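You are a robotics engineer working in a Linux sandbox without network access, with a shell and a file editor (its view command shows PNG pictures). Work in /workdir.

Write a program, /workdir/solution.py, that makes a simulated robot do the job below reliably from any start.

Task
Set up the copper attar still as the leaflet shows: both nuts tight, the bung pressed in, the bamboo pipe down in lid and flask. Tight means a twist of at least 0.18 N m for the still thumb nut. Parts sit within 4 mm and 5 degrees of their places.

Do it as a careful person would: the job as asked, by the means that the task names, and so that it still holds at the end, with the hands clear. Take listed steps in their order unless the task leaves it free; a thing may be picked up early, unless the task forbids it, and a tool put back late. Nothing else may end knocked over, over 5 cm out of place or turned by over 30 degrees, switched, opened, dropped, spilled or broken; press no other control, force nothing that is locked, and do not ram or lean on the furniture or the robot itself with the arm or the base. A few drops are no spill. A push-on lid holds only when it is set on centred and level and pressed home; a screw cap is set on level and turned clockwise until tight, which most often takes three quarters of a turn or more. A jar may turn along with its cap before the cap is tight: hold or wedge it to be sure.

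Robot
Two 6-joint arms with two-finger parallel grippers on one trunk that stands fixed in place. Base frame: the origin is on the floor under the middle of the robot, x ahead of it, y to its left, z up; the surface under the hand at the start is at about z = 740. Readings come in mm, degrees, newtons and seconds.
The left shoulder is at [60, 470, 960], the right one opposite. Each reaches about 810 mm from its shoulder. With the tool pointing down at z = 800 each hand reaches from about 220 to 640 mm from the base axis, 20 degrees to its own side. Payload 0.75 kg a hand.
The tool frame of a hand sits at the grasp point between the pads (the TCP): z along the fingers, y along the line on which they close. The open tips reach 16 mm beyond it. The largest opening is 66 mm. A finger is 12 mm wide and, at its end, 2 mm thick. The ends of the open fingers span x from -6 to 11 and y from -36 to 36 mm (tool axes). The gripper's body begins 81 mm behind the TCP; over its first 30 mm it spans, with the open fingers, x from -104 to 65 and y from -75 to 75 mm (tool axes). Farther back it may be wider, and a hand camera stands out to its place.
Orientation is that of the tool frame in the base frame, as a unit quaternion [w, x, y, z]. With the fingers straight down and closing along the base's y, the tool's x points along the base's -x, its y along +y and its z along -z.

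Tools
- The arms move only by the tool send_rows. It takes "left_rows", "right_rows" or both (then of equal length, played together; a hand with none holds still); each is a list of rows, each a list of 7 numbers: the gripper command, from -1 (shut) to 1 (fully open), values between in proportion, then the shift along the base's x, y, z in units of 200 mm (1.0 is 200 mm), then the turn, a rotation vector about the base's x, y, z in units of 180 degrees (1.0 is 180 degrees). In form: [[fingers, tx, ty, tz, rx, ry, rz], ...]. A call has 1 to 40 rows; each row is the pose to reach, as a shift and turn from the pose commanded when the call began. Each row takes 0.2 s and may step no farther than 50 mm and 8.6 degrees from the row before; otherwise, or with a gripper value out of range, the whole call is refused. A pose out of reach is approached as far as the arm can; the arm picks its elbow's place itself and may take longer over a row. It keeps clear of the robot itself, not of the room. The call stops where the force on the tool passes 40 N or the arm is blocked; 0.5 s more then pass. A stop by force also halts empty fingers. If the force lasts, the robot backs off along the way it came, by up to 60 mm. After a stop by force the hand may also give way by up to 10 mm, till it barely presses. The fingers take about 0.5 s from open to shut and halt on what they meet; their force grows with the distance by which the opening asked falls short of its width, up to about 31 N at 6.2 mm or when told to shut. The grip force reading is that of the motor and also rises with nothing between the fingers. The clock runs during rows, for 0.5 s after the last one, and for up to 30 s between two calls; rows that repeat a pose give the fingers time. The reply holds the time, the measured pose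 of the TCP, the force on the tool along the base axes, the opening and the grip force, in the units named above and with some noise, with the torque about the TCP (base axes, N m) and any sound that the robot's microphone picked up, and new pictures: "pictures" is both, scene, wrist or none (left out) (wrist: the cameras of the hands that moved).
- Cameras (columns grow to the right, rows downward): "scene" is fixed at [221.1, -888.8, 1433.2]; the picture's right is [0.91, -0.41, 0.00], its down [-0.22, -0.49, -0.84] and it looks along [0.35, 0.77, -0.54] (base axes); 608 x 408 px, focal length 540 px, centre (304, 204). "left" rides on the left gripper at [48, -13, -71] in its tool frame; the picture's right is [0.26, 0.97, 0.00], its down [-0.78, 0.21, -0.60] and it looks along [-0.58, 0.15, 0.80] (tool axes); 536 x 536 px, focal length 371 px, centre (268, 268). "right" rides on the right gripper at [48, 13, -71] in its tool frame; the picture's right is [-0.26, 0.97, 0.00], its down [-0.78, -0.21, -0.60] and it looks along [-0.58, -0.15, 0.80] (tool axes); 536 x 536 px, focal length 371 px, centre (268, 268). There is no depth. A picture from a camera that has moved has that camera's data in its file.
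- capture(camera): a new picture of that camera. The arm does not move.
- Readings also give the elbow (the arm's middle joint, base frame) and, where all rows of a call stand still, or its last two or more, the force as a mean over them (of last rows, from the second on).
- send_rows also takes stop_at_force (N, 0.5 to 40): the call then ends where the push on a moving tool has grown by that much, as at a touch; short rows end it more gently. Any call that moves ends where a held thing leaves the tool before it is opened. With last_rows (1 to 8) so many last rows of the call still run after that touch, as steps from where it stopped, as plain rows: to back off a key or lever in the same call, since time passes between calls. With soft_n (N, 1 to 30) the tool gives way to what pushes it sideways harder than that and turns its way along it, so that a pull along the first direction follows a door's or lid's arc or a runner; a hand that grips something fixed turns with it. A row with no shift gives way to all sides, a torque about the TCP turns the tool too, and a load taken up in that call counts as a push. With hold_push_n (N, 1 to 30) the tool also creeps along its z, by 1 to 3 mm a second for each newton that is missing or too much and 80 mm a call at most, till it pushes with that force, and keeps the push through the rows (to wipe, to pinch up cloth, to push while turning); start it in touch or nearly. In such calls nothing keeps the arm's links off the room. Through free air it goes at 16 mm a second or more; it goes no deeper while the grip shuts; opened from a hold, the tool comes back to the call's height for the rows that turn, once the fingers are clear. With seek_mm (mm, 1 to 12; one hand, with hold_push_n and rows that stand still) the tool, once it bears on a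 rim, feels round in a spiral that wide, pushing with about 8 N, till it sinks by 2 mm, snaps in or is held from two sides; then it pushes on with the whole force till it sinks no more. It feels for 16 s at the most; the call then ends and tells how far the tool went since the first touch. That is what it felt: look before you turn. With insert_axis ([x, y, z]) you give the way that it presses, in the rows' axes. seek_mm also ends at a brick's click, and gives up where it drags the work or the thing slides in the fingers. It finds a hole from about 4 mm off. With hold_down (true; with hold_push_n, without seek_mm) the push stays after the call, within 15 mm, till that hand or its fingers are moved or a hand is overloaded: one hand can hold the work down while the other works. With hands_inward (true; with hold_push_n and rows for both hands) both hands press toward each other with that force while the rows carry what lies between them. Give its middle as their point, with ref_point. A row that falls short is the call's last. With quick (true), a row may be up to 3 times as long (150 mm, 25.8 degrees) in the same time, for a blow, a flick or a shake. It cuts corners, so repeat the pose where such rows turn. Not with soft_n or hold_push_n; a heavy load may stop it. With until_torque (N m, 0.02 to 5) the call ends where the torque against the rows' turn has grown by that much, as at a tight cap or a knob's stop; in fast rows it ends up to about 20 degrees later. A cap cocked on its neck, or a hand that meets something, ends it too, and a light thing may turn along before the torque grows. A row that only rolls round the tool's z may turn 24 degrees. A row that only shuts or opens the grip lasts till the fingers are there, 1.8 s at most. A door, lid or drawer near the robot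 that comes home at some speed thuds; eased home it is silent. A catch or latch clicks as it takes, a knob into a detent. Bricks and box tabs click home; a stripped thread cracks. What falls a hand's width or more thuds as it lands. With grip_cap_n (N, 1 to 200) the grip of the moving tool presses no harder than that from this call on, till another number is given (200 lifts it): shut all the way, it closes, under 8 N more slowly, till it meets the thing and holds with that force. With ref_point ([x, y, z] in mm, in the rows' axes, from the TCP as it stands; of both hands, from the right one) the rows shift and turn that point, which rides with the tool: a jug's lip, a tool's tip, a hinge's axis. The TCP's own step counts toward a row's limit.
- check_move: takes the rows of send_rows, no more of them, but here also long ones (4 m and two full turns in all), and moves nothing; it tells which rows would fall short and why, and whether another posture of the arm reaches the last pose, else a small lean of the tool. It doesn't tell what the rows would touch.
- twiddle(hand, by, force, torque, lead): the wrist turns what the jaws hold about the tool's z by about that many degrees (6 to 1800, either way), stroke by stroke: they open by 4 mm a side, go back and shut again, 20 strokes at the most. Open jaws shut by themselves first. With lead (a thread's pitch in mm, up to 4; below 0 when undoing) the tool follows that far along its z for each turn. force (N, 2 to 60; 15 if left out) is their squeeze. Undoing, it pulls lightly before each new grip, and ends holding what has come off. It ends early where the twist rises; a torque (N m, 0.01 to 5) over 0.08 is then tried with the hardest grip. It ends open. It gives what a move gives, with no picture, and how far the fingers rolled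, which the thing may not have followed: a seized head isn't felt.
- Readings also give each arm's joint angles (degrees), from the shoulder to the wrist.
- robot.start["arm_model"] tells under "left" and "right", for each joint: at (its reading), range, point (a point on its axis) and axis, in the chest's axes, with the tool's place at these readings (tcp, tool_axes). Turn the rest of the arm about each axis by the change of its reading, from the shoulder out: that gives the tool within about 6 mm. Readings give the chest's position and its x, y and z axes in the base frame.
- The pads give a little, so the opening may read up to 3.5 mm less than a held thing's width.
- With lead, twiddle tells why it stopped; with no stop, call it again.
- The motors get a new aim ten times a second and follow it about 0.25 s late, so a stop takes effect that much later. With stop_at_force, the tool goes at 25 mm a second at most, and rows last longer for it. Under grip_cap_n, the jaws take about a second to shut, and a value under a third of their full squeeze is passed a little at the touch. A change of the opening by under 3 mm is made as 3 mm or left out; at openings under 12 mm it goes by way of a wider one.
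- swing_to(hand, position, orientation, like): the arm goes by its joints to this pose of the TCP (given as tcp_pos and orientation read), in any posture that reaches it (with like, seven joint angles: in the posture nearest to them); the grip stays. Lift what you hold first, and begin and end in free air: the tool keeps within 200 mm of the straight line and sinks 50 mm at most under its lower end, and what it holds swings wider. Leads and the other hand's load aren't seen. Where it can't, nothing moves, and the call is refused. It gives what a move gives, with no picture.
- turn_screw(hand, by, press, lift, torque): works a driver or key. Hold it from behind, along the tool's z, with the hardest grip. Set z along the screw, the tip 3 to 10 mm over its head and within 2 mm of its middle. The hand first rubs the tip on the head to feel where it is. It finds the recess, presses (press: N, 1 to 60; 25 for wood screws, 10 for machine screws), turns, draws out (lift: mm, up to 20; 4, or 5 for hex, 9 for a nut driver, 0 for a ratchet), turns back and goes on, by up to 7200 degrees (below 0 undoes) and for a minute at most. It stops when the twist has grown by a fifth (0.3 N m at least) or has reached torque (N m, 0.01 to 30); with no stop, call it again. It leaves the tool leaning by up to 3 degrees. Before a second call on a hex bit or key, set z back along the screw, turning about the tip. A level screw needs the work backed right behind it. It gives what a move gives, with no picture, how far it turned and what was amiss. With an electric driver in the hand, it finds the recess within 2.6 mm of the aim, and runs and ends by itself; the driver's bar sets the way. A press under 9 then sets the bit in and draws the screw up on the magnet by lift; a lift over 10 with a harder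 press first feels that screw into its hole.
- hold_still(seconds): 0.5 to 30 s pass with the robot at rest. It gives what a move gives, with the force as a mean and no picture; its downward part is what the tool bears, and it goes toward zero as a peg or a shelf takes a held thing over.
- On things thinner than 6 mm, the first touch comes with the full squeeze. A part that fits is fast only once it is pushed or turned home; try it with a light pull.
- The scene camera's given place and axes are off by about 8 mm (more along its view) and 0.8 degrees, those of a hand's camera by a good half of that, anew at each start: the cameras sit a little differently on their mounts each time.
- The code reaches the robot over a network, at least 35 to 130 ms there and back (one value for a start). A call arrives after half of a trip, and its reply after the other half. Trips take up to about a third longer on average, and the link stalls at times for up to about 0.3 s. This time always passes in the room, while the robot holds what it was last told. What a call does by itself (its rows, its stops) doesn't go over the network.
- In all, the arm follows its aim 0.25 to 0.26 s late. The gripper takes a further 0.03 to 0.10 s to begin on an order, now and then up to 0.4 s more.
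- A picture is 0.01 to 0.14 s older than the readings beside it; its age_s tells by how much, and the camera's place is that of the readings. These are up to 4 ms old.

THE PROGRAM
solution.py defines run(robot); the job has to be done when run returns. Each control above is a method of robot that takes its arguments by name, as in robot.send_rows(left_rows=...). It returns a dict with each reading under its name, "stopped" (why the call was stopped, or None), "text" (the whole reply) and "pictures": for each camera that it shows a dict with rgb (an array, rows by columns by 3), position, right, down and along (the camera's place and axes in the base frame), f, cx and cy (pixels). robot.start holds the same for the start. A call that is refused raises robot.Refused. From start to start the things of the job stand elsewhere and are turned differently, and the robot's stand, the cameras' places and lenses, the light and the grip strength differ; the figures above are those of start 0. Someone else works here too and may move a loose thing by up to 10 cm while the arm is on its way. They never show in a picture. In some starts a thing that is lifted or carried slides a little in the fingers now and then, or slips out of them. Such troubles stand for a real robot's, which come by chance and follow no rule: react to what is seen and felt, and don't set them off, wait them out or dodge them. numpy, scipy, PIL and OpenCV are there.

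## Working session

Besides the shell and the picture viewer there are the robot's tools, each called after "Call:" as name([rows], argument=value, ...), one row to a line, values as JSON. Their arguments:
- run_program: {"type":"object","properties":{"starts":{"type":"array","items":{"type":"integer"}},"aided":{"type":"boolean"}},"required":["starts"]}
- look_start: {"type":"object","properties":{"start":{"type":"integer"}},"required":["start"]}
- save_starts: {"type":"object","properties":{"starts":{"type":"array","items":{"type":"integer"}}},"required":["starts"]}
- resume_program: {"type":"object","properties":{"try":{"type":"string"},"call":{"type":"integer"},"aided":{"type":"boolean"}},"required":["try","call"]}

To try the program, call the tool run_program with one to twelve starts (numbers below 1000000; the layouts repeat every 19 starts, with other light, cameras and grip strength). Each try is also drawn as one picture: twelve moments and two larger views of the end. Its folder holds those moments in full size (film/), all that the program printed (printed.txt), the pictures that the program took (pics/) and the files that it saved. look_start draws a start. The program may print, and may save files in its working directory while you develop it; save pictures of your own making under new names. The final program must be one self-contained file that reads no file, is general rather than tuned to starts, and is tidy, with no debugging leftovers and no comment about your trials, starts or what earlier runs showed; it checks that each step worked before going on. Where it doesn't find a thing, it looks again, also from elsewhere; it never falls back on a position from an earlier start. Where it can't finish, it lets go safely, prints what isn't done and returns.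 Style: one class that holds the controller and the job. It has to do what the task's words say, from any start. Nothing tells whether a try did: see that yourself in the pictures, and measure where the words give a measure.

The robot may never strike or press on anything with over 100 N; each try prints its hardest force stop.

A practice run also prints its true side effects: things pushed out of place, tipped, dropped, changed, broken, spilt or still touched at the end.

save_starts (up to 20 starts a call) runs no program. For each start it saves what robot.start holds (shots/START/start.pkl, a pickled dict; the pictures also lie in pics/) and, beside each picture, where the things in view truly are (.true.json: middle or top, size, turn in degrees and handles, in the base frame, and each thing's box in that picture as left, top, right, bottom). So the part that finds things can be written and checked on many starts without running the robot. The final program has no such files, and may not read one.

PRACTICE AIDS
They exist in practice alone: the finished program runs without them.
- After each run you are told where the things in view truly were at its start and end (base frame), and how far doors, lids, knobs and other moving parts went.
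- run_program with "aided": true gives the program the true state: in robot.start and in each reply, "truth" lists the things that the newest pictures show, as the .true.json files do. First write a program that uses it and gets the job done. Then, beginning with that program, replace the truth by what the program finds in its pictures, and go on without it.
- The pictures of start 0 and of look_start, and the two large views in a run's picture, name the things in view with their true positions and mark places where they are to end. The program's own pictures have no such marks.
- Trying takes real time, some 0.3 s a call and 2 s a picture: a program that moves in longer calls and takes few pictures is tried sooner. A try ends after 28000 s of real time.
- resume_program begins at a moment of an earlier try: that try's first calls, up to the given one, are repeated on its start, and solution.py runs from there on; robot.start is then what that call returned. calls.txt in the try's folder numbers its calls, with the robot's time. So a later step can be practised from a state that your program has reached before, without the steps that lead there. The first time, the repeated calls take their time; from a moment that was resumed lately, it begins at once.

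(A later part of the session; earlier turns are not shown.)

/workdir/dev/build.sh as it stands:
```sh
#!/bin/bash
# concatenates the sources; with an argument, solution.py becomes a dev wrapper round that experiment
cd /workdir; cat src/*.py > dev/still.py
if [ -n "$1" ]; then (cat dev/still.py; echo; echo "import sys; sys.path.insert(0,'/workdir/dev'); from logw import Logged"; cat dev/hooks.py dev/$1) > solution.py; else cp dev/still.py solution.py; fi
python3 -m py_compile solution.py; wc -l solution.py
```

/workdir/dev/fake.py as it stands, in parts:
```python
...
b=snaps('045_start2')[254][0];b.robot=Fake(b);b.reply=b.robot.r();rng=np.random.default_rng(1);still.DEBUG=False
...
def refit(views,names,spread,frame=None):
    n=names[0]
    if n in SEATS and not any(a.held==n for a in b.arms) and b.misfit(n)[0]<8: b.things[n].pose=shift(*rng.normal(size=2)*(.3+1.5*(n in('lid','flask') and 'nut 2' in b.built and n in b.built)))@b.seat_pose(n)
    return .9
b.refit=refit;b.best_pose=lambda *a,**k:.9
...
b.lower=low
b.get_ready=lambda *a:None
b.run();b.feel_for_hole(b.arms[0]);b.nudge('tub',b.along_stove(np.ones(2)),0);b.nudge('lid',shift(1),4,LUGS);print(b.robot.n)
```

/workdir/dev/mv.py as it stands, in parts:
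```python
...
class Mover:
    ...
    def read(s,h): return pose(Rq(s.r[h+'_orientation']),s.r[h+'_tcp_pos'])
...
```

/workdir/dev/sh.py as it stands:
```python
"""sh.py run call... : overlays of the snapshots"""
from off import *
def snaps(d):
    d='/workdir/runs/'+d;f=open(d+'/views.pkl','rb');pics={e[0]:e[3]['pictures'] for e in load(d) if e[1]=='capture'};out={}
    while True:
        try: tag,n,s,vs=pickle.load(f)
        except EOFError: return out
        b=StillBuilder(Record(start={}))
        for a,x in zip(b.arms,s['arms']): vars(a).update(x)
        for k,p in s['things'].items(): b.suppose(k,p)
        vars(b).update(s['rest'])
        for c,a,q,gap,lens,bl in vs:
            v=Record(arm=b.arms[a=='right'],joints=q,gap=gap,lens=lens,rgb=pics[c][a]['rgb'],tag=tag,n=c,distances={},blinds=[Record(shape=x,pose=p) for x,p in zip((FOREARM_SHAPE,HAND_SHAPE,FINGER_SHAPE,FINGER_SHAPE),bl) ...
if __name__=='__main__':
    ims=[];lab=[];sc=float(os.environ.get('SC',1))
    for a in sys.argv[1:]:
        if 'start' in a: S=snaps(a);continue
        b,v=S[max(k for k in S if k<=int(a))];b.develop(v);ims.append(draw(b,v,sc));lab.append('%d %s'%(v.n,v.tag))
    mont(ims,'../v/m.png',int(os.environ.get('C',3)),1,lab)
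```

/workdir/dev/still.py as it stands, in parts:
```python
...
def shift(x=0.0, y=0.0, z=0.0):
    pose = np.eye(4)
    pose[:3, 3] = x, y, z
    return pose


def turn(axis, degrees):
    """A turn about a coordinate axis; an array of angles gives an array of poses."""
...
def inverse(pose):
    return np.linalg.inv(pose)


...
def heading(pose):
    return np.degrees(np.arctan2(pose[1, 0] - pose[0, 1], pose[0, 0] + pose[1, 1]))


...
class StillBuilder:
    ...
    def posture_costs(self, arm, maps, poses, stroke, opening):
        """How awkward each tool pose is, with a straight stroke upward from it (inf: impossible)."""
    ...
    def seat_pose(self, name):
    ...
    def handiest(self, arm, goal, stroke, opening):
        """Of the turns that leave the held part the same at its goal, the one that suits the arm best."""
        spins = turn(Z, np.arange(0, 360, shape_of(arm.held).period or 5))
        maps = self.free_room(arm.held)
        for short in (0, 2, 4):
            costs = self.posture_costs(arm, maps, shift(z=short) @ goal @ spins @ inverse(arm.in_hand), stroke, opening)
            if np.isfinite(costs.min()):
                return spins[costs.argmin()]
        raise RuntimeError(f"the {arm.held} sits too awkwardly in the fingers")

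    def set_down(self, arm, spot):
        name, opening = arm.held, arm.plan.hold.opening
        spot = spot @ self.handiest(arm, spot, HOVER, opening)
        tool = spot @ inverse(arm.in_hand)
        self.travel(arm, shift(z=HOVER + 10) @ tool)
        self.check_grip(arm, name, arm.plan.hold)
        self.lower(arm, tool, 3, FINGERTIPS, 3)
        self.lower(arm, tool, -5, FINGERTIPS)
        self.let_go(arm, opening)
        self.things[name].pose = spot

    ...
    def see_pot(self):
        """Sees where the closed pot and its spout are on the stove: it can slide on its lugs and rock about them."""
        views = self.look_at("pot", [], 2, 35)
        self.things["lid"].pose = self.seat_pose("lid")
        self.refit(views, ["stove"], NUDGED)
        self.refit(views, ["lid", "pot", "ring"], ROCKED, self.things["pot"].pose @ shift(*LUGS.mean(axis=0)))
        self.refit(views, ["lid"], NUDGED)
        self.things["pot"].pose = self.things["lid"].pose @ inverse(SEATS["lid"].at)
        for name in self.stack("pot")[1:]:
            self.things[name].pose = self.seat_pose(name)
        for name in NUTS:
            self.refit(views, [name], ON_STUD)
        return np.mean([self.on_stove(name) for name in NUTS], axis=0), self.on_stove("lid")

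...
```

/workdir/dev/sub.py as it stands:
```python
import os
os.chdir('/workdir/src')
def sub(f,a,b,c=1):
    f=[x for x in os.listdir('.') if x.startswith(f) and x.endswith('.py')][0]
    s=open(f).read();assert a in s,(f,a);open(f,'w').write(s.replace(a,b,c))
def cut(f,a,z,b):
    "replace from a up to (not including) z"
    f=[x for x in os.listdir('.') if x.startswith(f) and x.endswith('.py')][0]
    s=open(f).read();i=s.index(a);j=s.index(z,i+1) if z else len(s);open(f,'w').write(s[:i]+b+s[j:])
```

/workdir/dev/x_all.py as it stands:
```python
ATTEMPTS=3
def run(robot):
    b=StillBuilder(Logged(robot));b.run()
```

```bash
cd /workdir/dev; python3 - <<'E'
from sub import *
cut('h_','''        for short in (0, 2, 4):''','''    def set_down''','''        poses = goal @ spins @ inverse(arm.in_hand)
        costs = np.min([self.posture_costs(arm, maps, shift(z=short) @ poses, stroke, opening) + 5 * short
                        for short in (0, 2, 4)], axis=0)
        if np.isinf(costs.min()):
            raise RuntimeError(f"the {arm.held} sits too awkwardly in the fingers")
        return spins[costs.argmin()]

''')
s=open('../dev/fake.py').read()
s=s.replace("b.get_ready=lambda","b.find_attitude=lambda *a:.9\nb.get_ready=lambda").replace("@b.seat_pose(n)\n","@b.seat_pose(n)@turn(Z,heading(inverse(b.seat_pose(n))@b.things[n].pose))\n")
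open('../dev/fake.py','w').write(s)
E
cd /workdir/dev; ./build.sh x_all.py; time python3 fake.py 2>&1 | cut -c1-200 | tr '\n' ';'
```

```text
1990 solution.py
install burner;install pot;install sieve;install basket;install ring;install lid;install nut 1;install nut 2;clamp lid;centre pot;nudge lid;nudge lid;nudge lid;nudge lid;Setback: the pot doesn't sit straight in the stove.;centre pot;nudge lid;nudge lid;nudge lid;nudge lid;Setback: the pot doesn't sit straight in the stove.;centre pot;nudge lid;nudge lid;nudge lid;nudge lid;Setback: the pot doesn't sit straight in the stove.;centre pot;nudge lid;nudge lid;nudge lid;nudge lid;Setback: the pot doesn't sit straight in the stove.;centre pot;nudge lid;nudge lid;nudge lid;nudge lid;Setback: the pot doesn't sit straight in the stove.;centre pot;nudge lid;nudge lid;nudge lid;nudge lid;Setback: the pot doesn't sit straight in the stove.;Not done: centre pot, install tub, install flask, install bung, press home bung, line up flask, install pipe.;nudge tub;nudge lid;935;
real	2m4.674s
user	2m4.326s
sys	0m0.354s
```

```bash
cd /workdir/dev; python3 - <<'E'
from sub import *
sub('h_','''        self.things["lid"].pose = self.seat_pose("lid")
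        self.refit(views, ["stove"]''','''        for name in ("ring", "lid"):
            self.things[name].pose = self.seat_pose(name)
        self.refit(views, ["stove"]''')
sub('i_','''LUGS))
''','''LUGS))
            self.things[name].pose = seated
''')
E
cd /workdir/dev; sed -i 's/ATTEMPTS=3/ATTEMPTS=4/' x_all.py; ./build.sh x_all.py; time python3 fake.py 2>&1 | cut -c1-200 | tr '\n' ';'
```

```text
1992 solution.py
install burner;install pot;install sieve;install basket;install ring;install lid;install nut 1;install nut 2;clamp lid;centre pot;nudge lid;nudge lid;install tub;install flask;install bung;line_up flask;install pipe;The still is set up.;nudge tub;nudge lid;619;real	1m33.400s
user	1m33.283s
sys	0m0.298s
```

Call:
run_program(starts=[13,4,1,0,3,8,10,11,31,15,37,24])

```text
start 13: the program ran to its end; ended at 435 s after 151 calls; force stops 0; side effects: none; picture: runs/047_start13/film.png
truly, at the start (base frame, mm): clay stove middle [465.0, 0.0, 787.0], turned -90.0 degrees; spirit burner middle [433.0, 389.0, 757.0], turned 47.0 degrees; still pot middle [557.0, 293.0, 800.0], turned 180.0 degrees; steam sieve middle [732.0, 441.0, 785.0], turned 18.0 degrees; petal basket middle [321.0, 478.0, 770.0], turned -24.0 degrees; sealing ring middle [300.0, 91.0, 744.0], turned -95.0 degrees; still lid middle [312.0, 280.0, 766.0], turned -6.0 degrees; cooling tub middle [585.0, -281.0, 772.0], turned -103.0 degrees; receiver flask middle [527.0, -453.0, 802.0], turned -57.0 degrees; bamboo pipe middle [381.0, -360.0, 811.0], turned -66.0 degrees; still thumb nut middle [585.0, 72.0, 748.0], turned -3.0 degrees; still thumb nut middle [272.0, -277.0, 748.0], turned 5.0 degrees; cork bung middle [301.0, -202.0, 752.0], turned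 -21.0 degrees; nut holder middle [310.0, -65.0, 750.0], turned -90.0 degrees; pipe holder middle [381.0, -360.0, 782.0], turned -66.0 degrees
truly, at the end (base frame, mm): clay stove middle [465.0, 0.0, 787.0], turned -90.0 degrees; spirit burner middle [433.0, 389.0, 757.0], turned 47.0 degrees; still pot middle [557.0, 293.0, 800.0], turned 180.0 degrees; steam sieve middle [732.0, 441.0, 785.0], turned 18.0 degrees; petal basket middle [321.0, 478.0, 770.0], turned -24.0 degrees; sealing ring middle [300.0, 91.0, 744.0], turned -95.0 degrees; still lid middle [312.0, 280.0, 766.0], turned -6.0 degrees; cooling tub middle [585.0, -281.0, 772.0], turned -103.0 degrees; receiver flask middle [527.0, -453.0, 802.0], turned -57.0 degrees; bamboo pipe middle [381.0, -360.0, 811.0], turned -66.0 degrees; still thumb nut middle [585.0, 72.0, 748.0], turned -3.0 degrees; still thumb nut middle [272.0, -277.0, 748.0], turned 5.0 degrees; cork bung middle [301.0, -202.0, 752.0], turned -21.0 degrees; pipe holder middle [381.0, -360.0, 782.0], turned -66.0 degrees

start 4: the program ran to its end; ended at 2426 s after 1152 calls; force stops 0; side effects: none; picture: runs/047_start4/film.png
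truly, at the start (base frame, mm): clay stove middle [498.0, 46.0, 787.0], turned -91.0 degrees; spirit burner middle [287.0, 463.0, 757.0], turned -21.0 degrees; still pot middle [493.0, 318.0, 800.0], turned -95.0 degrees; steam sieve middle [698.0, 499.0, 785.0], turned 131.0 degrees; petal basket middle [500.0, 447.0, 770.0], turned -84.0 degrees; sealing ring middle [316.0, 132.0, 744.0], turned -98.0 degrees; still lid middle [297.0, 302.0, 766.0], turned 0.0 degrees; cooling tub middle [577.0, -233.0, 772.0], turned 102.0 degrees; receiver flask middle [556.0, -401.0, 802.0], turned 94.0 degrees; bamboo pipe middle [358.0, -272.0, 811.0], turned -97.0 degrees; still thumb nut middle [317.0, 79.0, 756.0], turned -123.0 degrees; still thumb nut middle [287.0, -248.0, 748.0], turned -28.0 degrees; cork bung middle [450.0, -227.0, 752.0], turned -147.0 degrees; nut holder middle [310.0, -15.0, 750.0], turned -90.0 degrees; pipe holder middle [358.0, -272.0, 782.0], turned -97.0 degrees
truly, at the end (base frame, mm): clay stove middle [498.0, 46.0, 787.0], turned -92.0 degrees; still pot middle [502.0, 133.0, 855.0], turned -91.0 degrees; sealing ring middle [501.0, 134.0, 893.0], turned -153.0 degrees; still lid middle [503.0, 133.0, 923.0], turned -91.0 degrees; cooling tub middle [495.0, -44.0, 787.0], turned 128.0 degrees; receiver flask middle [495.0, -44.0, 822.0], turned 103.0 degrees; bamboo pipe middle [499.0, 44.0, 929.0], turned -93.0 degrees; still thumb nut middle [429.0, 133.0, 908.0], turned 157.0 degrees; still thumb nut middle [575.0, 132.0, 908.0], turned -116.0 degrees; cork bung middle [495.0, -43.0, 884.0], turned 118.0 degrees; pipe holder middle [357.0, -272.0, 782.0], turned -97.0 degrees

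start 1: the program ran to its end; ended at 2645 s after 1313 calls; force stops 0; side effects: none; picture: runs/047_start1/film.png
truly, at the start (base frame, mm): clay stove middle [553.0, 69.0, 787.0], turned -90.0 degrees; spirit burner middle [338.0, 542.0, 757.0], turned 67.0 degrees; still pot middle [555.0, 320.0, 800.0], turned -90.0 degrees; steam sieve middle [761.0, 342.0, 785.0], turned 57.0 degrees; petal basket middle [567.0, 529.0, 770.0], turned -36.0 degrees; sealing ring middle [361.0, 136.0, 744.0], turned -80.0 degrees; still lid middle [365.0, 338.0, 766.0], turned 0.0 degrees; cooling tub middle [534.0, -215.0, 772.0], turned -81.0 degrees; receiver flask middle [709.0, -323.0, 802.0], turned -103.0 degrees; bamboo pipe middle [419.0, -293.0, 811.0], turned -90.0 degrees; still thumb nut middle [393.0, -135.0, 748.0], turned 98.0 degrees; still thumb nut middle [354.0, 203.0, 751.0], turned 170.0 degrees; cork bung middle [310.0, -118.0, 752.0], turned -139.0 degrees; nut holder middle [360.0, -15.0, 750.0], turned -90.0 degrees; pipe holder middle [419.0, -293.0, 782.0], turned -90.0 degrees
truly, at the end (base frame, mm): clay stove middle [554.0, 69.0, 787.0], turned -90.0 degrees; still pot middle [553.0, 155.0, 855.0], turned -90.0 degrees; still lid middle [554.0, 155.0, 923.0], turned 90.0 degrees; cooling tub middle [553.0, -23.0, 787.0], turned -156.0 degrees; receiver flask middle [553.0, -24.0, 822.0], turned -58.0 degrees; bamboo pipe middle [553.0, 66.0, 932.0], turned -91.0 degrees; still thumb nut middle [626.0, 156.0, 908.0], turned 140.0 degrees; still thumb nut middle [480.0, 155.0, 908.0], turned 138.0 degrees; cork bung middle [553.0, -24.0, 884.0], turned 136.0 degrees; pipe holder middle [418.0, -293.0, 782.0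], turned -91.0 degrees

start 0: the program ran to its end; ended at 2484 s after 1246 calls; force stops 0; side effects: none; picture: runs/047_start0/film.png
truly, at the start (base frame, mm): clay stove middle [548.0, 5.0, 787.0], turned -93.0 degrees; spirit burner middle [315.0, 437.0, 757.0], turned -21.0 degrees; still pot middle [592.0, 264.0, 800.0], turned -90.0 degrees; steam sieve middle [640.0, 437.0, 785.0], turned 104.0 degrees; petal basket middle [467.0, 431.0, 770.0], turned -102.0 degrees; sealing ring middle [360.0, 85.0, 744.0], turned -90.0 degrees; still lid middle [355.0, 260.0, 766.0], turned -5.0 degrees; cooling tub middle [542.0, -304.0, 772.0], turned -97.0 degrees; receiver flask middle [711.0, -442.0, 802.0], turned -157.0 degrees; bamboo pipe middle [424.0, -362.0, 811.0], turned -87.0 degrees; still thumb nut middle [387.0, -152.0, 748.0], turned 92.0 degrees; still thumb nut middle [366.0, -94.0, 748.0], turned 32.0 degrees; cork bung middle [392.0, -216.0, 752.0], turned -98.0 degrees; nut holder middle [342.0, -46.0, 750.0], turned -105.0 degrees; pipe holder middle [424.0, -362.0, 782.0], turned -87.0 degrees
truly, at the end (base frame, mm): clay stove middle [548.0, 5.0, 787.0], turned -93.0 degrees; still pot middle [551.0, 91.0, 855.0], turned -94.0 degrees; sealing ring middle [553.0, 93.0, 893.0], turned -116.0 degrees; still lid middle [553.0, 92.0, 923.0], turned -95.0 degrees; cooling tub middle [544.0, -85.0, 787.0], turned -173.0 degrees; receiver flask middle [543.0, -86.0, 821.0], turned -119.0 degrees; bamboo pipe middle [548.0, 3.0, 931.0], turned -93.0 degrees; still thumb nut middle [624.0, 86.0, 908.0], turned 55.0 degrees; cork bung middle [543.0, -86.0, 884.0], turned -11.0 degrees; pipe holder middle [423.0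, -363.0, 782.0], turned -87.0 degrees

start 3: the program ran to its end; ended at 2353 s after 1133 calls; force stops 1, the hardest at 152 N; side effects: none; picture: runs/047_start3/film.png
truly, at the start (base frame, mm): clay stove middle [533.0, 29.0, 787.0], turned -88.0 degrees; spirit burner middle [324.0, 503.0, 757.0], turned 42.0 degrees; still pot middle [571.0, 319.0, 800.0], turned -95.0 degrees; steam sieve middle [755.0, 395.0, 785.0], turned -26.0 degrees; petal basket middle [555.0, 525.0, 770.0], turned -125.0 degrees; sealing ring middle [360.0, 135.0, 744.0], turned -90.0 degrees; still lid middle [375.0, 318.0, 766.0], turned 0.0 degrees; cooling tub middle [616.0, -246.0, 772.0], turned 88.0 degrees; receiver flask middle [693.0, -409.0, 802.0], turned -168.0 degrees; bamboo pipe middle [468.0, -329.0, 811.0], turned -112.0 degrees; still thumb nut middle [378.0, 207.0, 753.0], turned 167.0 degrees; still thumb nut middle [397.0, -135.0, 748.0], turned -1.0 degrees; cork bung middle [315.0, -217.0, 752.0], turned -93.0 degrees; nut holder middle [360.0, -15.0, 750.0], turned -90.0 degrees; pipe holder middle [468.0, -329.0, 782.0], turned -112.0 degrees
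truly, at the end (base frame, mm): clay stove middle [519.0, 40.0, 787.0], turned -84.0 degrees; still pot middle [506.0, 125.0, 855.0], turned -86.0 degrees; still lid middle [507.0, 126.0, 923.0], turned 94.0 degrees; cooling tub middle [528.0, -50.0, 787.0], turned 87.0 degrees; receiver flask middle [528.0, -51.0, 822.0], turned -127.0 degrees; bamboo pipe middle [518.0, 38.0, 930.0], turned -83.0 degrees; still thumb nut middle [433.0, 120.0, 908.0], turned 163.0 degrees; still thumb nut middle [578.0, 130.0, 908.0], turned 14.0 degrees; cork bung middle [528.0, -51.0, 884.0], turned 157.0 degrees; pipe holder middle [466.0, -329.0, 782.0], turned -112.0 degrees

start 8: the program ran to its end; ended at 1527 s after 661 calls; force stops 0; side effects: st nut2 on the floor; picture: runs/047_start8/film.png
truly, at the start (base frame, mm): clay stove middle [515.0, -50.0, 787.0], turned -90.0 degrees; spirit burner middle [376.0, 428.0, 757.0], turned 14.0 degrees; still pot middle [579.0, 210.0, 800.0], turned -86.0 degrees; steam sieve middle [467.0, 360.0, 785.0], turned 179.0 degrees; petal basket middle [665.0, 368.0, 770.0], turned -1.0 degrees; sealing ring middle [339.0, 27.0, 744.0], turned -92.0 degrees; still lid middle [341.0, 240.0, 766.0], turned 0.0 degrees; cooling tub middle [607.0, -325.0, 772.0], turned -16.0 degrees; receiver flask middle [560.0, -490.0, 802.0], turned 179.0 degrees; bamboo pipe middle [394.0, -392.0, 811.0], turned -92.0 degrees; still thumb nut middle [637.0, -68.0, 748.0], turned 47.0 degrees; still thumb nut middle [382.0, 56.0, 756.0], turned -96.0 degrees; cork bung middle [324.0, -346.0, 752.0], turned -20.0 degrees; nut holder middle [360.0, -115.0, 750.0], turned -90.0 degrees; pipe holder middle [394.0, -392.0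, 782.0], turned -92.0 degrees
truly, at the end (base frame, mm): clay stove middle [515.0, -50.0, 787.0], turned -90.0 degrees; still pot middle [516.0, 32.0, 855.0], turned -90.0 degrees; sealing ring middle [516.0, 34.0, 893.0], turned -107.0 degrees; still lid middle [518.0, 32.0, 923.0], turned 90.0 degrees; cooling tub middle [607.0, -325.0, 772.0], turned -16.0 degrees; receiver flask middle [560.0, -490.0, 802.0], turned 179.0 degrees; bamboo pipe middle [394.0, -392.0, 811.0], turned -92.0 degrees; still thumb nut middle [363.0, 384.0, 748.0], turned 157.0 degrees; cork bung middle [324.0, -346.0, 752.0], turned -20.0 degrees; pipe holder middle [394.0, -392.0, 782.0], turned -92.0 degrees

start 10: the program ran to its end; ended at 183 s after 78 calls; force stops 0; side effects: none; picture: runs/047_start10/film.png
truly, at the start (base frame, mm): clay stove middle [541.0, -49.0, 787.0], turned -91.0 degrees; spirit burner middle [594.0, 366.0, 757.0], turned 119.0 degrees; still pot middle [560.0, 211.0, 800.0], turned -93.0 degrees; steam sieve middle [719.0, 361.0, 785.0], turned -67.0 degrees; petal basket middle [473.0, 422.0, 770.0], turned 105.0 degrees; sealing ring middle [357.0, -17.0, 744.0], turned -81.0 degrees; still lid middle [364.0, 243.0, 766.0], turned -5.0 degrees; cooling tub middle [642.0, -403.0, 772.0], turned -65.0 degrees; receiver flask middle [576.0, -588.0, 802.0], turned -89.0 degrees; bamboo pipe middle [363.0, -364.0, 811.0], turned -77.0 degrees; still thumb nut middle [357.0, -30.0, 748.0], turned -143.0 degrees; still thumb nut middle [375.0, -159.0, 760.0], turned -138.0 degrees; cork bung middle [465.0, -270.0, 752.0], turned -5.0 degrees; nut holder middle [381.0, -165.0, 750.0], turned -119.0 degrees; pipe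 holder middle [363.0, -364.0, 782.0], turned -77.0 degrees
truly, at the end (base frame, mm): clay stove middle [541.0, -49.0, 787.0], turned -91.0 degrees; spirit burner middle [594.0, 366.0, 757.0], turned 119.0 degrees; still pot middle [560.0, 211.0, 800.0], turned -93.0 degrees; steam sieve middle [719.0, 361.0, 785.0], turned -67.0 degrees; petal basket middle [473.0, 422.0, 770.0], turned 105.0 degrees; still lid middle [364.0, 243.0, 766.0], turned -5.0 degrees; cooling tub middle [642.0, -403.0, 772.0], turned -65.0 degrees; receiver flask middle [576.0, -588.0, 802.0], turned -89.0 degrees; bamboo pipe middle [363.0, -364.0, 811.0], turned -77.0 degrees; still thumb nut middle [375.0, -159.0, 760.0], turned -138.0 degrees; cork bung middle [465.0, -270.0, 752.0], turned -5.0 degrees; pipe holder middle [363.0, -364.0, 782.0], turned -77.0 degrees

start 11: the program ran to its end; ended at 2322 s after 1112 calls; force stops 1, the hardest at 40 N; side effects: none; picture: runs/047_start11/film.png
truly, at the start (base frame, mm): clay stove middle [430.0, -57.0, 787.0], turned -93.0 degrees; spirit burner middle [268.0, 477.0, 757.0], turned -149.0 degrees; still pot middle [482.0, 221.0, 800.0], turned -91.0 degrees; steam sieve middle [503.0, 438.0, 785.0], turned -147.0 degrees; petal basket middle [326.0, 376.0, 770.0], turned -4.0 degrees; sealing ring middle [253.0, 56.0, 744.0], turned 179.0 degrees; still lid middle [275.0, 218.0, 766.0], turned 0.0 degrees; cooling tub middle [551.0, -334.0, 772.0], turned -33.0 degrees; receiver flask middle [512.0, -523.0, 802.0], turned 85.0 degrees; bamboo pipe middle [391.0, -384.0, 811.0], turned -107.0 degrees; cork bung middle [251.0, -238.0, 752.0], turned -94.0 degrees; nut holder middle [260.0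, -115.0, 750.0], turned -90.0 degrees; pipe holder middle [391.0, -384.0, 782.0], turned -107.0 degrees; leaflet middle [708.0, 34.0, 873.0], turned -98.0 degrees
truly, at the end (base frame, mm): clay stove middle [430.0, -57.0, 787.0], turned -93.0 degrees; still pot middle [431.0, 29.0, 855.0], turned -92.0 degrees; still lid middle [433.0, 29.0, 923.0], turned -92.0 degrees; cooling tub middle [425.0, -148.0, 787.0], turned -158.0 degrees; receiver flask middle [426.0, -148.0, 822.0], turned -77.0 degrees; bamboo pipe middle [429.0, -59.0, 930.0], turned -92.0 degrees; still thumb nut middle [504.0, 26.0, 908.0], turned 157.0 degrees; cork bung middle [426.0, -148.0, 884.0], turned 44.0 degrees; pipe holder middle [389.0, -384.0, 782.0], turned -108.0 degrees

start 31: the program ran to its end; ended at 2422 s after 1245 calls; force stops 0; side effects: none; picture: runs/047_start31/film.png
truly, at the start (base frame, mm): clay stove middle [474.0, -121.0, 787.0], turned -87.0 degrees; spirit burner middle [301.0, 352.0, 757.0], turned 28.0 degrees; still pot middle [540.0, 196.0, 800.0], turned -84.0 degrees; steam sieve middle [536.0, 386.0, 785.0], turned 116.0 degrees; petal basket middle [410.0, 353.0, 770.0], turned 0.0 degrees; sealing ring middle [303.0, -28.0, 744.0], turned -87.0 degrees; still lid middle [314.0, 174.0, 766.0], turned 13.0 degrees; cooling tub middle [657.0, -324.0, 772.0], turned 177.0 degrees; receiver flask middle [643.0, -532.0, 802.0], turned 130.0 degrees; bamboo pipe middle [379.0, -458.0, 811.0], turned -82.0 degrees; still thumb nut middle [247.0, -185.0, 748.0], turned -6.0 degrees; still thumb nut middle [315.0, -294.0, 748.0], turned 92.0 degrees; cork bung middle [284.0, -480.0, 752.0], turned -166.0 degrees; pipe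 holder middle [379.0, -458.0, 782.0], turned -82.0 degrees; nut holder middle [310.0, -165.0, 750.0], turned -90.0 degrees
truly, at the end (base frame, mm): clay stove middle [475.0, -121.0, 787.0], turned -87.0 degrees; still pot middle [468.0, -36.0, 855.0], turned -89.0 degrees; sealing ring middle [468.0, -36.0, 893.0], turned -107.0 degrees; still lid middle [468.0, -36.0, 923.0], turned -89.0 degrees; cooling tub middle [478.0, -212.0, 787.0], turned -108.0 degrees; receiver flask middle [478.0, -213.0, 822.0], turned 160.0 degrees; bamboo pipe middle [473.0, -125.0, 929.0], turned -87.0 degrees; still thumb nut middle [541.0, -35.0, 908.0], turned 95.0 degrees; still thumb nut middle [395.0, -37.0, 908.0], turned -150.0 degrees; cork bung middle [478.0, -213.0, 884.0], turned 86.0 degrees; pipe holder middle [378.0, -458.0, 782.0], turned -83.0 degrees

start 15: the program ran to its end; ended at 2730 s after 1353 calls; force stops 0; side effects: none; picture: runs/047_start15/film.png
truly, at the start (base frame, mm): clay stove middle [526.0, 7.0, 787.0], turned 95.0 degrees; spirit burner middle [457.0, 406.0, 757.0], turned -103.0 degrees; still pot middle [538.0, 269.0, 800.0], turned -91.0 degrees; steam sieve middle [649.0, 452.0, 785.0], turned -5.0 degrees; petal basket middle [472.0, 541.0, 770.0], turned 1.0 degrees; sealing ring middle [306.0, 81.0, 744.0], turned -96.0 degrees; still lid middle [300.0, 302.0, 766.0], turned -1.0 degrees; cooling tub middle [555.0, -292.0, 772.0], turned -93.0 degrees; receiver flask middle [490.0, -470.0, 802.0], turned 160.0 degrees; bamboo pipe middle [384.0, -332.0, 811.0], turned -95.0 degrees; still thumb nut middle [263.0, -131.0, 748.0], turned 170.0 degrees; still thumb nut middle [242.0, 107.0,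 751.0], turned 105.0 degrees; cork bung middle [386.0, -124.0, 752.0], turned -108.0 degrees; nut holder middle [310.0, -65.0, 750.0], turned -90.0 degrees; pipe holder middle [384.0, -332.0, 782.0], turned -95.0 degrees
truly, at the end (base frame, mm): clay stove middle [526.0, 7.0, 787.0], turned 95.0 degrees; still pot middle [535.0, -78.0, 855.0], turned 95.0 degrees; sealing ring middle [536.0, -77.0, 893.0], turned -156.0 degrees; still lid middle [536.0, -77.0, 924.0], turned 95.0 degrees; cooling tub middle [519.0, 98.0, 787.0], turned 179.0 degrees; receiver flask middle [519.0, 97.0, 822.0], turned -174.0 degrees; bamboo pipe middle [526.0, 11.0, 929.0], turned 96.0 degrees; still thumb nut middle [608.0, -71.0, 910.0], turned 105.0 degrees; still thumb nut middle [463.0, -85.0, 908.0], turned -48.0 degrees; cork bung middle [519.0, 97.0, 884.0], turned -127.0 degrees; pipe holder middle [383.0, -332.0, 782.0], turned -95.0 degrees

start 37: the program ran to its end; ended at 1295 s after 601 calls; force stops 0; side effects: st nut1 on the floor; st nut2 on the floor; picture: runs/047_start37/film.png
truly, at the start (base frame, mm): clay stove middle [605.0, 53.0, 787.0], turned -93.0 degrees; spirit burner middle [422.0, 466.0, 757.0], turned -167.0 degrees; still pot middle [632.0, 330.0, 800.0], turned -92.0 degrees; steam sieve middle [761.0, 488.0, 785.0], turned -11.0 degrees; petal basket middle [521.0, 484.0, 770.0], turned 90.0 degrees; sealing ring middle [401.0, 129.0, 744.0], turned -94.0 degrees; still lid middle [425.0, 306.0, 766.0], turned 4.0 degrees; cooling tub middle [680.0, -224.0, 772.0], turned 10.0 degrees; receiver flask middle [604.0, -441.0, 802.0], turned 14.0 degrees; bamboo pipe middle [402.0, -293.0, 811.0], turned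 -73.0 degrees; still thumb nut middle [350.0, 19.0, 748.0], turned -71.0 degrees; still thumb nut middle [533.0, -222.0, 748.0], turned -177.0 degrees; cork bung middle [400.0, -136.0, 752.0], turned 1.0 degrees; nut holder middle [410.0, -15.0, 750.0], turned -90.0 degrees; pipe holder middle [402.0, -293.0, 782.0], turned -73.0 degrees
truly, at the end (base frame, mm): clay stove middle [605.0, 53.0, 787.0], turned -93.0 degrees; still pot middle [611.0, 138.0, 855.0], turned -93.0 degrees; sealing ring middle [610.0, 140.0, 893.0], turned -127.0 degrees; still lid middle [612.0, 137.0, 923.0], turned -93.0 degrees; cooling tub middle [680.0, -224.0, 772.0], turned 10.0 degrees; receiver flask middle [604.0, -441.0, 802.0], turned 14.0 degrees; bamboo pipe middle [402.0, -293.0, 811.0], turned -73.0 degrees; cork bung middle [400.0, -136.0, 752.0], turned 1.0 degrees; pipe holder middle [402.0, -293.0, 782.0], turned -73.0 degrees

start 24: the program ran to its end; ended at 2059 s after 1050 calls; force stops 0; side effects: none; picture: runs/047_start24/film.png
truly, at the start (base frame, mm): clay stove middle [571.0, 68.0, 787.0], turned -93.0 degrees; spirit burner middle [535.0, 559.0, 757.0], turned 134.0 degrees; still pot middle [641.0, 342.0, 800.0], turned -92.0 degrees; steam sieve middle [715.0, 482.0, 785.0], turned 72.0 degrees; petal basket middle [488.0, 406.0, 770.0], turned -104.0 degrees; sealing ring middle [392.0, 119.0, 744.0], turned -95.0 degrees; still lid middle [348.0, 348.0, 766.0], turned 3.0 degrees; cooling tub middle [578.0, -209.0, 772.0], turned -73.0 degrees; receiver flask middle [562.0, -373.0, 802.0], turned 10.0 degrees; bamboo pipe middle [433.0, -334.0, 811.0], turned -91.0 degrees; still thumb nut middle [415.0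, 95.0, 748.0], turned -121.0 degrees; still thumb nut middle [298.0, 111.0, 748.0], turned 136.0 degrees; cork bung middle [380.0, -143.0, 752.0], turned 29.0 degrees; nut holder middle [360.0, -15.0, 750.0], turned -90.0 degrees; pipe holder middle [433.0, -334.0, 782.0], turned -91.0 degrees
truly, at the end (base frame, mm): clay stove middle [572.0, 68.0, 787.0], turned -93.0 degrees; still pot middle [576.0, 155.0, 855.0], turned -94.0 degrees; sealing ring middle [577.0, 156.0, 893.0], turned -118.0 degrees; still lid middle [577.0, 154.0, 923.0], turned 86.0 degrees; cooling tub middle [567.0, -24.0, 787.0], turned -141.0 degrees; receiver flask middle [568.0, -24.0, 822.0], turned -3.0 degrees; bamboo pipe middle [573.0, 65.0, 930.0], turned -93.0 degrees; still thumb nut middle [649.0, 150.0, 908.0], turned 178.0 degrees; still thumb nut middle [503.0, 159.0, 908.0], turned -112.0 degrees; cork bung middle [568.0, -23.0, 884.0], turned 84.0 degrees; pipe holder middle [433.0, -334.0, 782.0], turned -91.0 degrees
```

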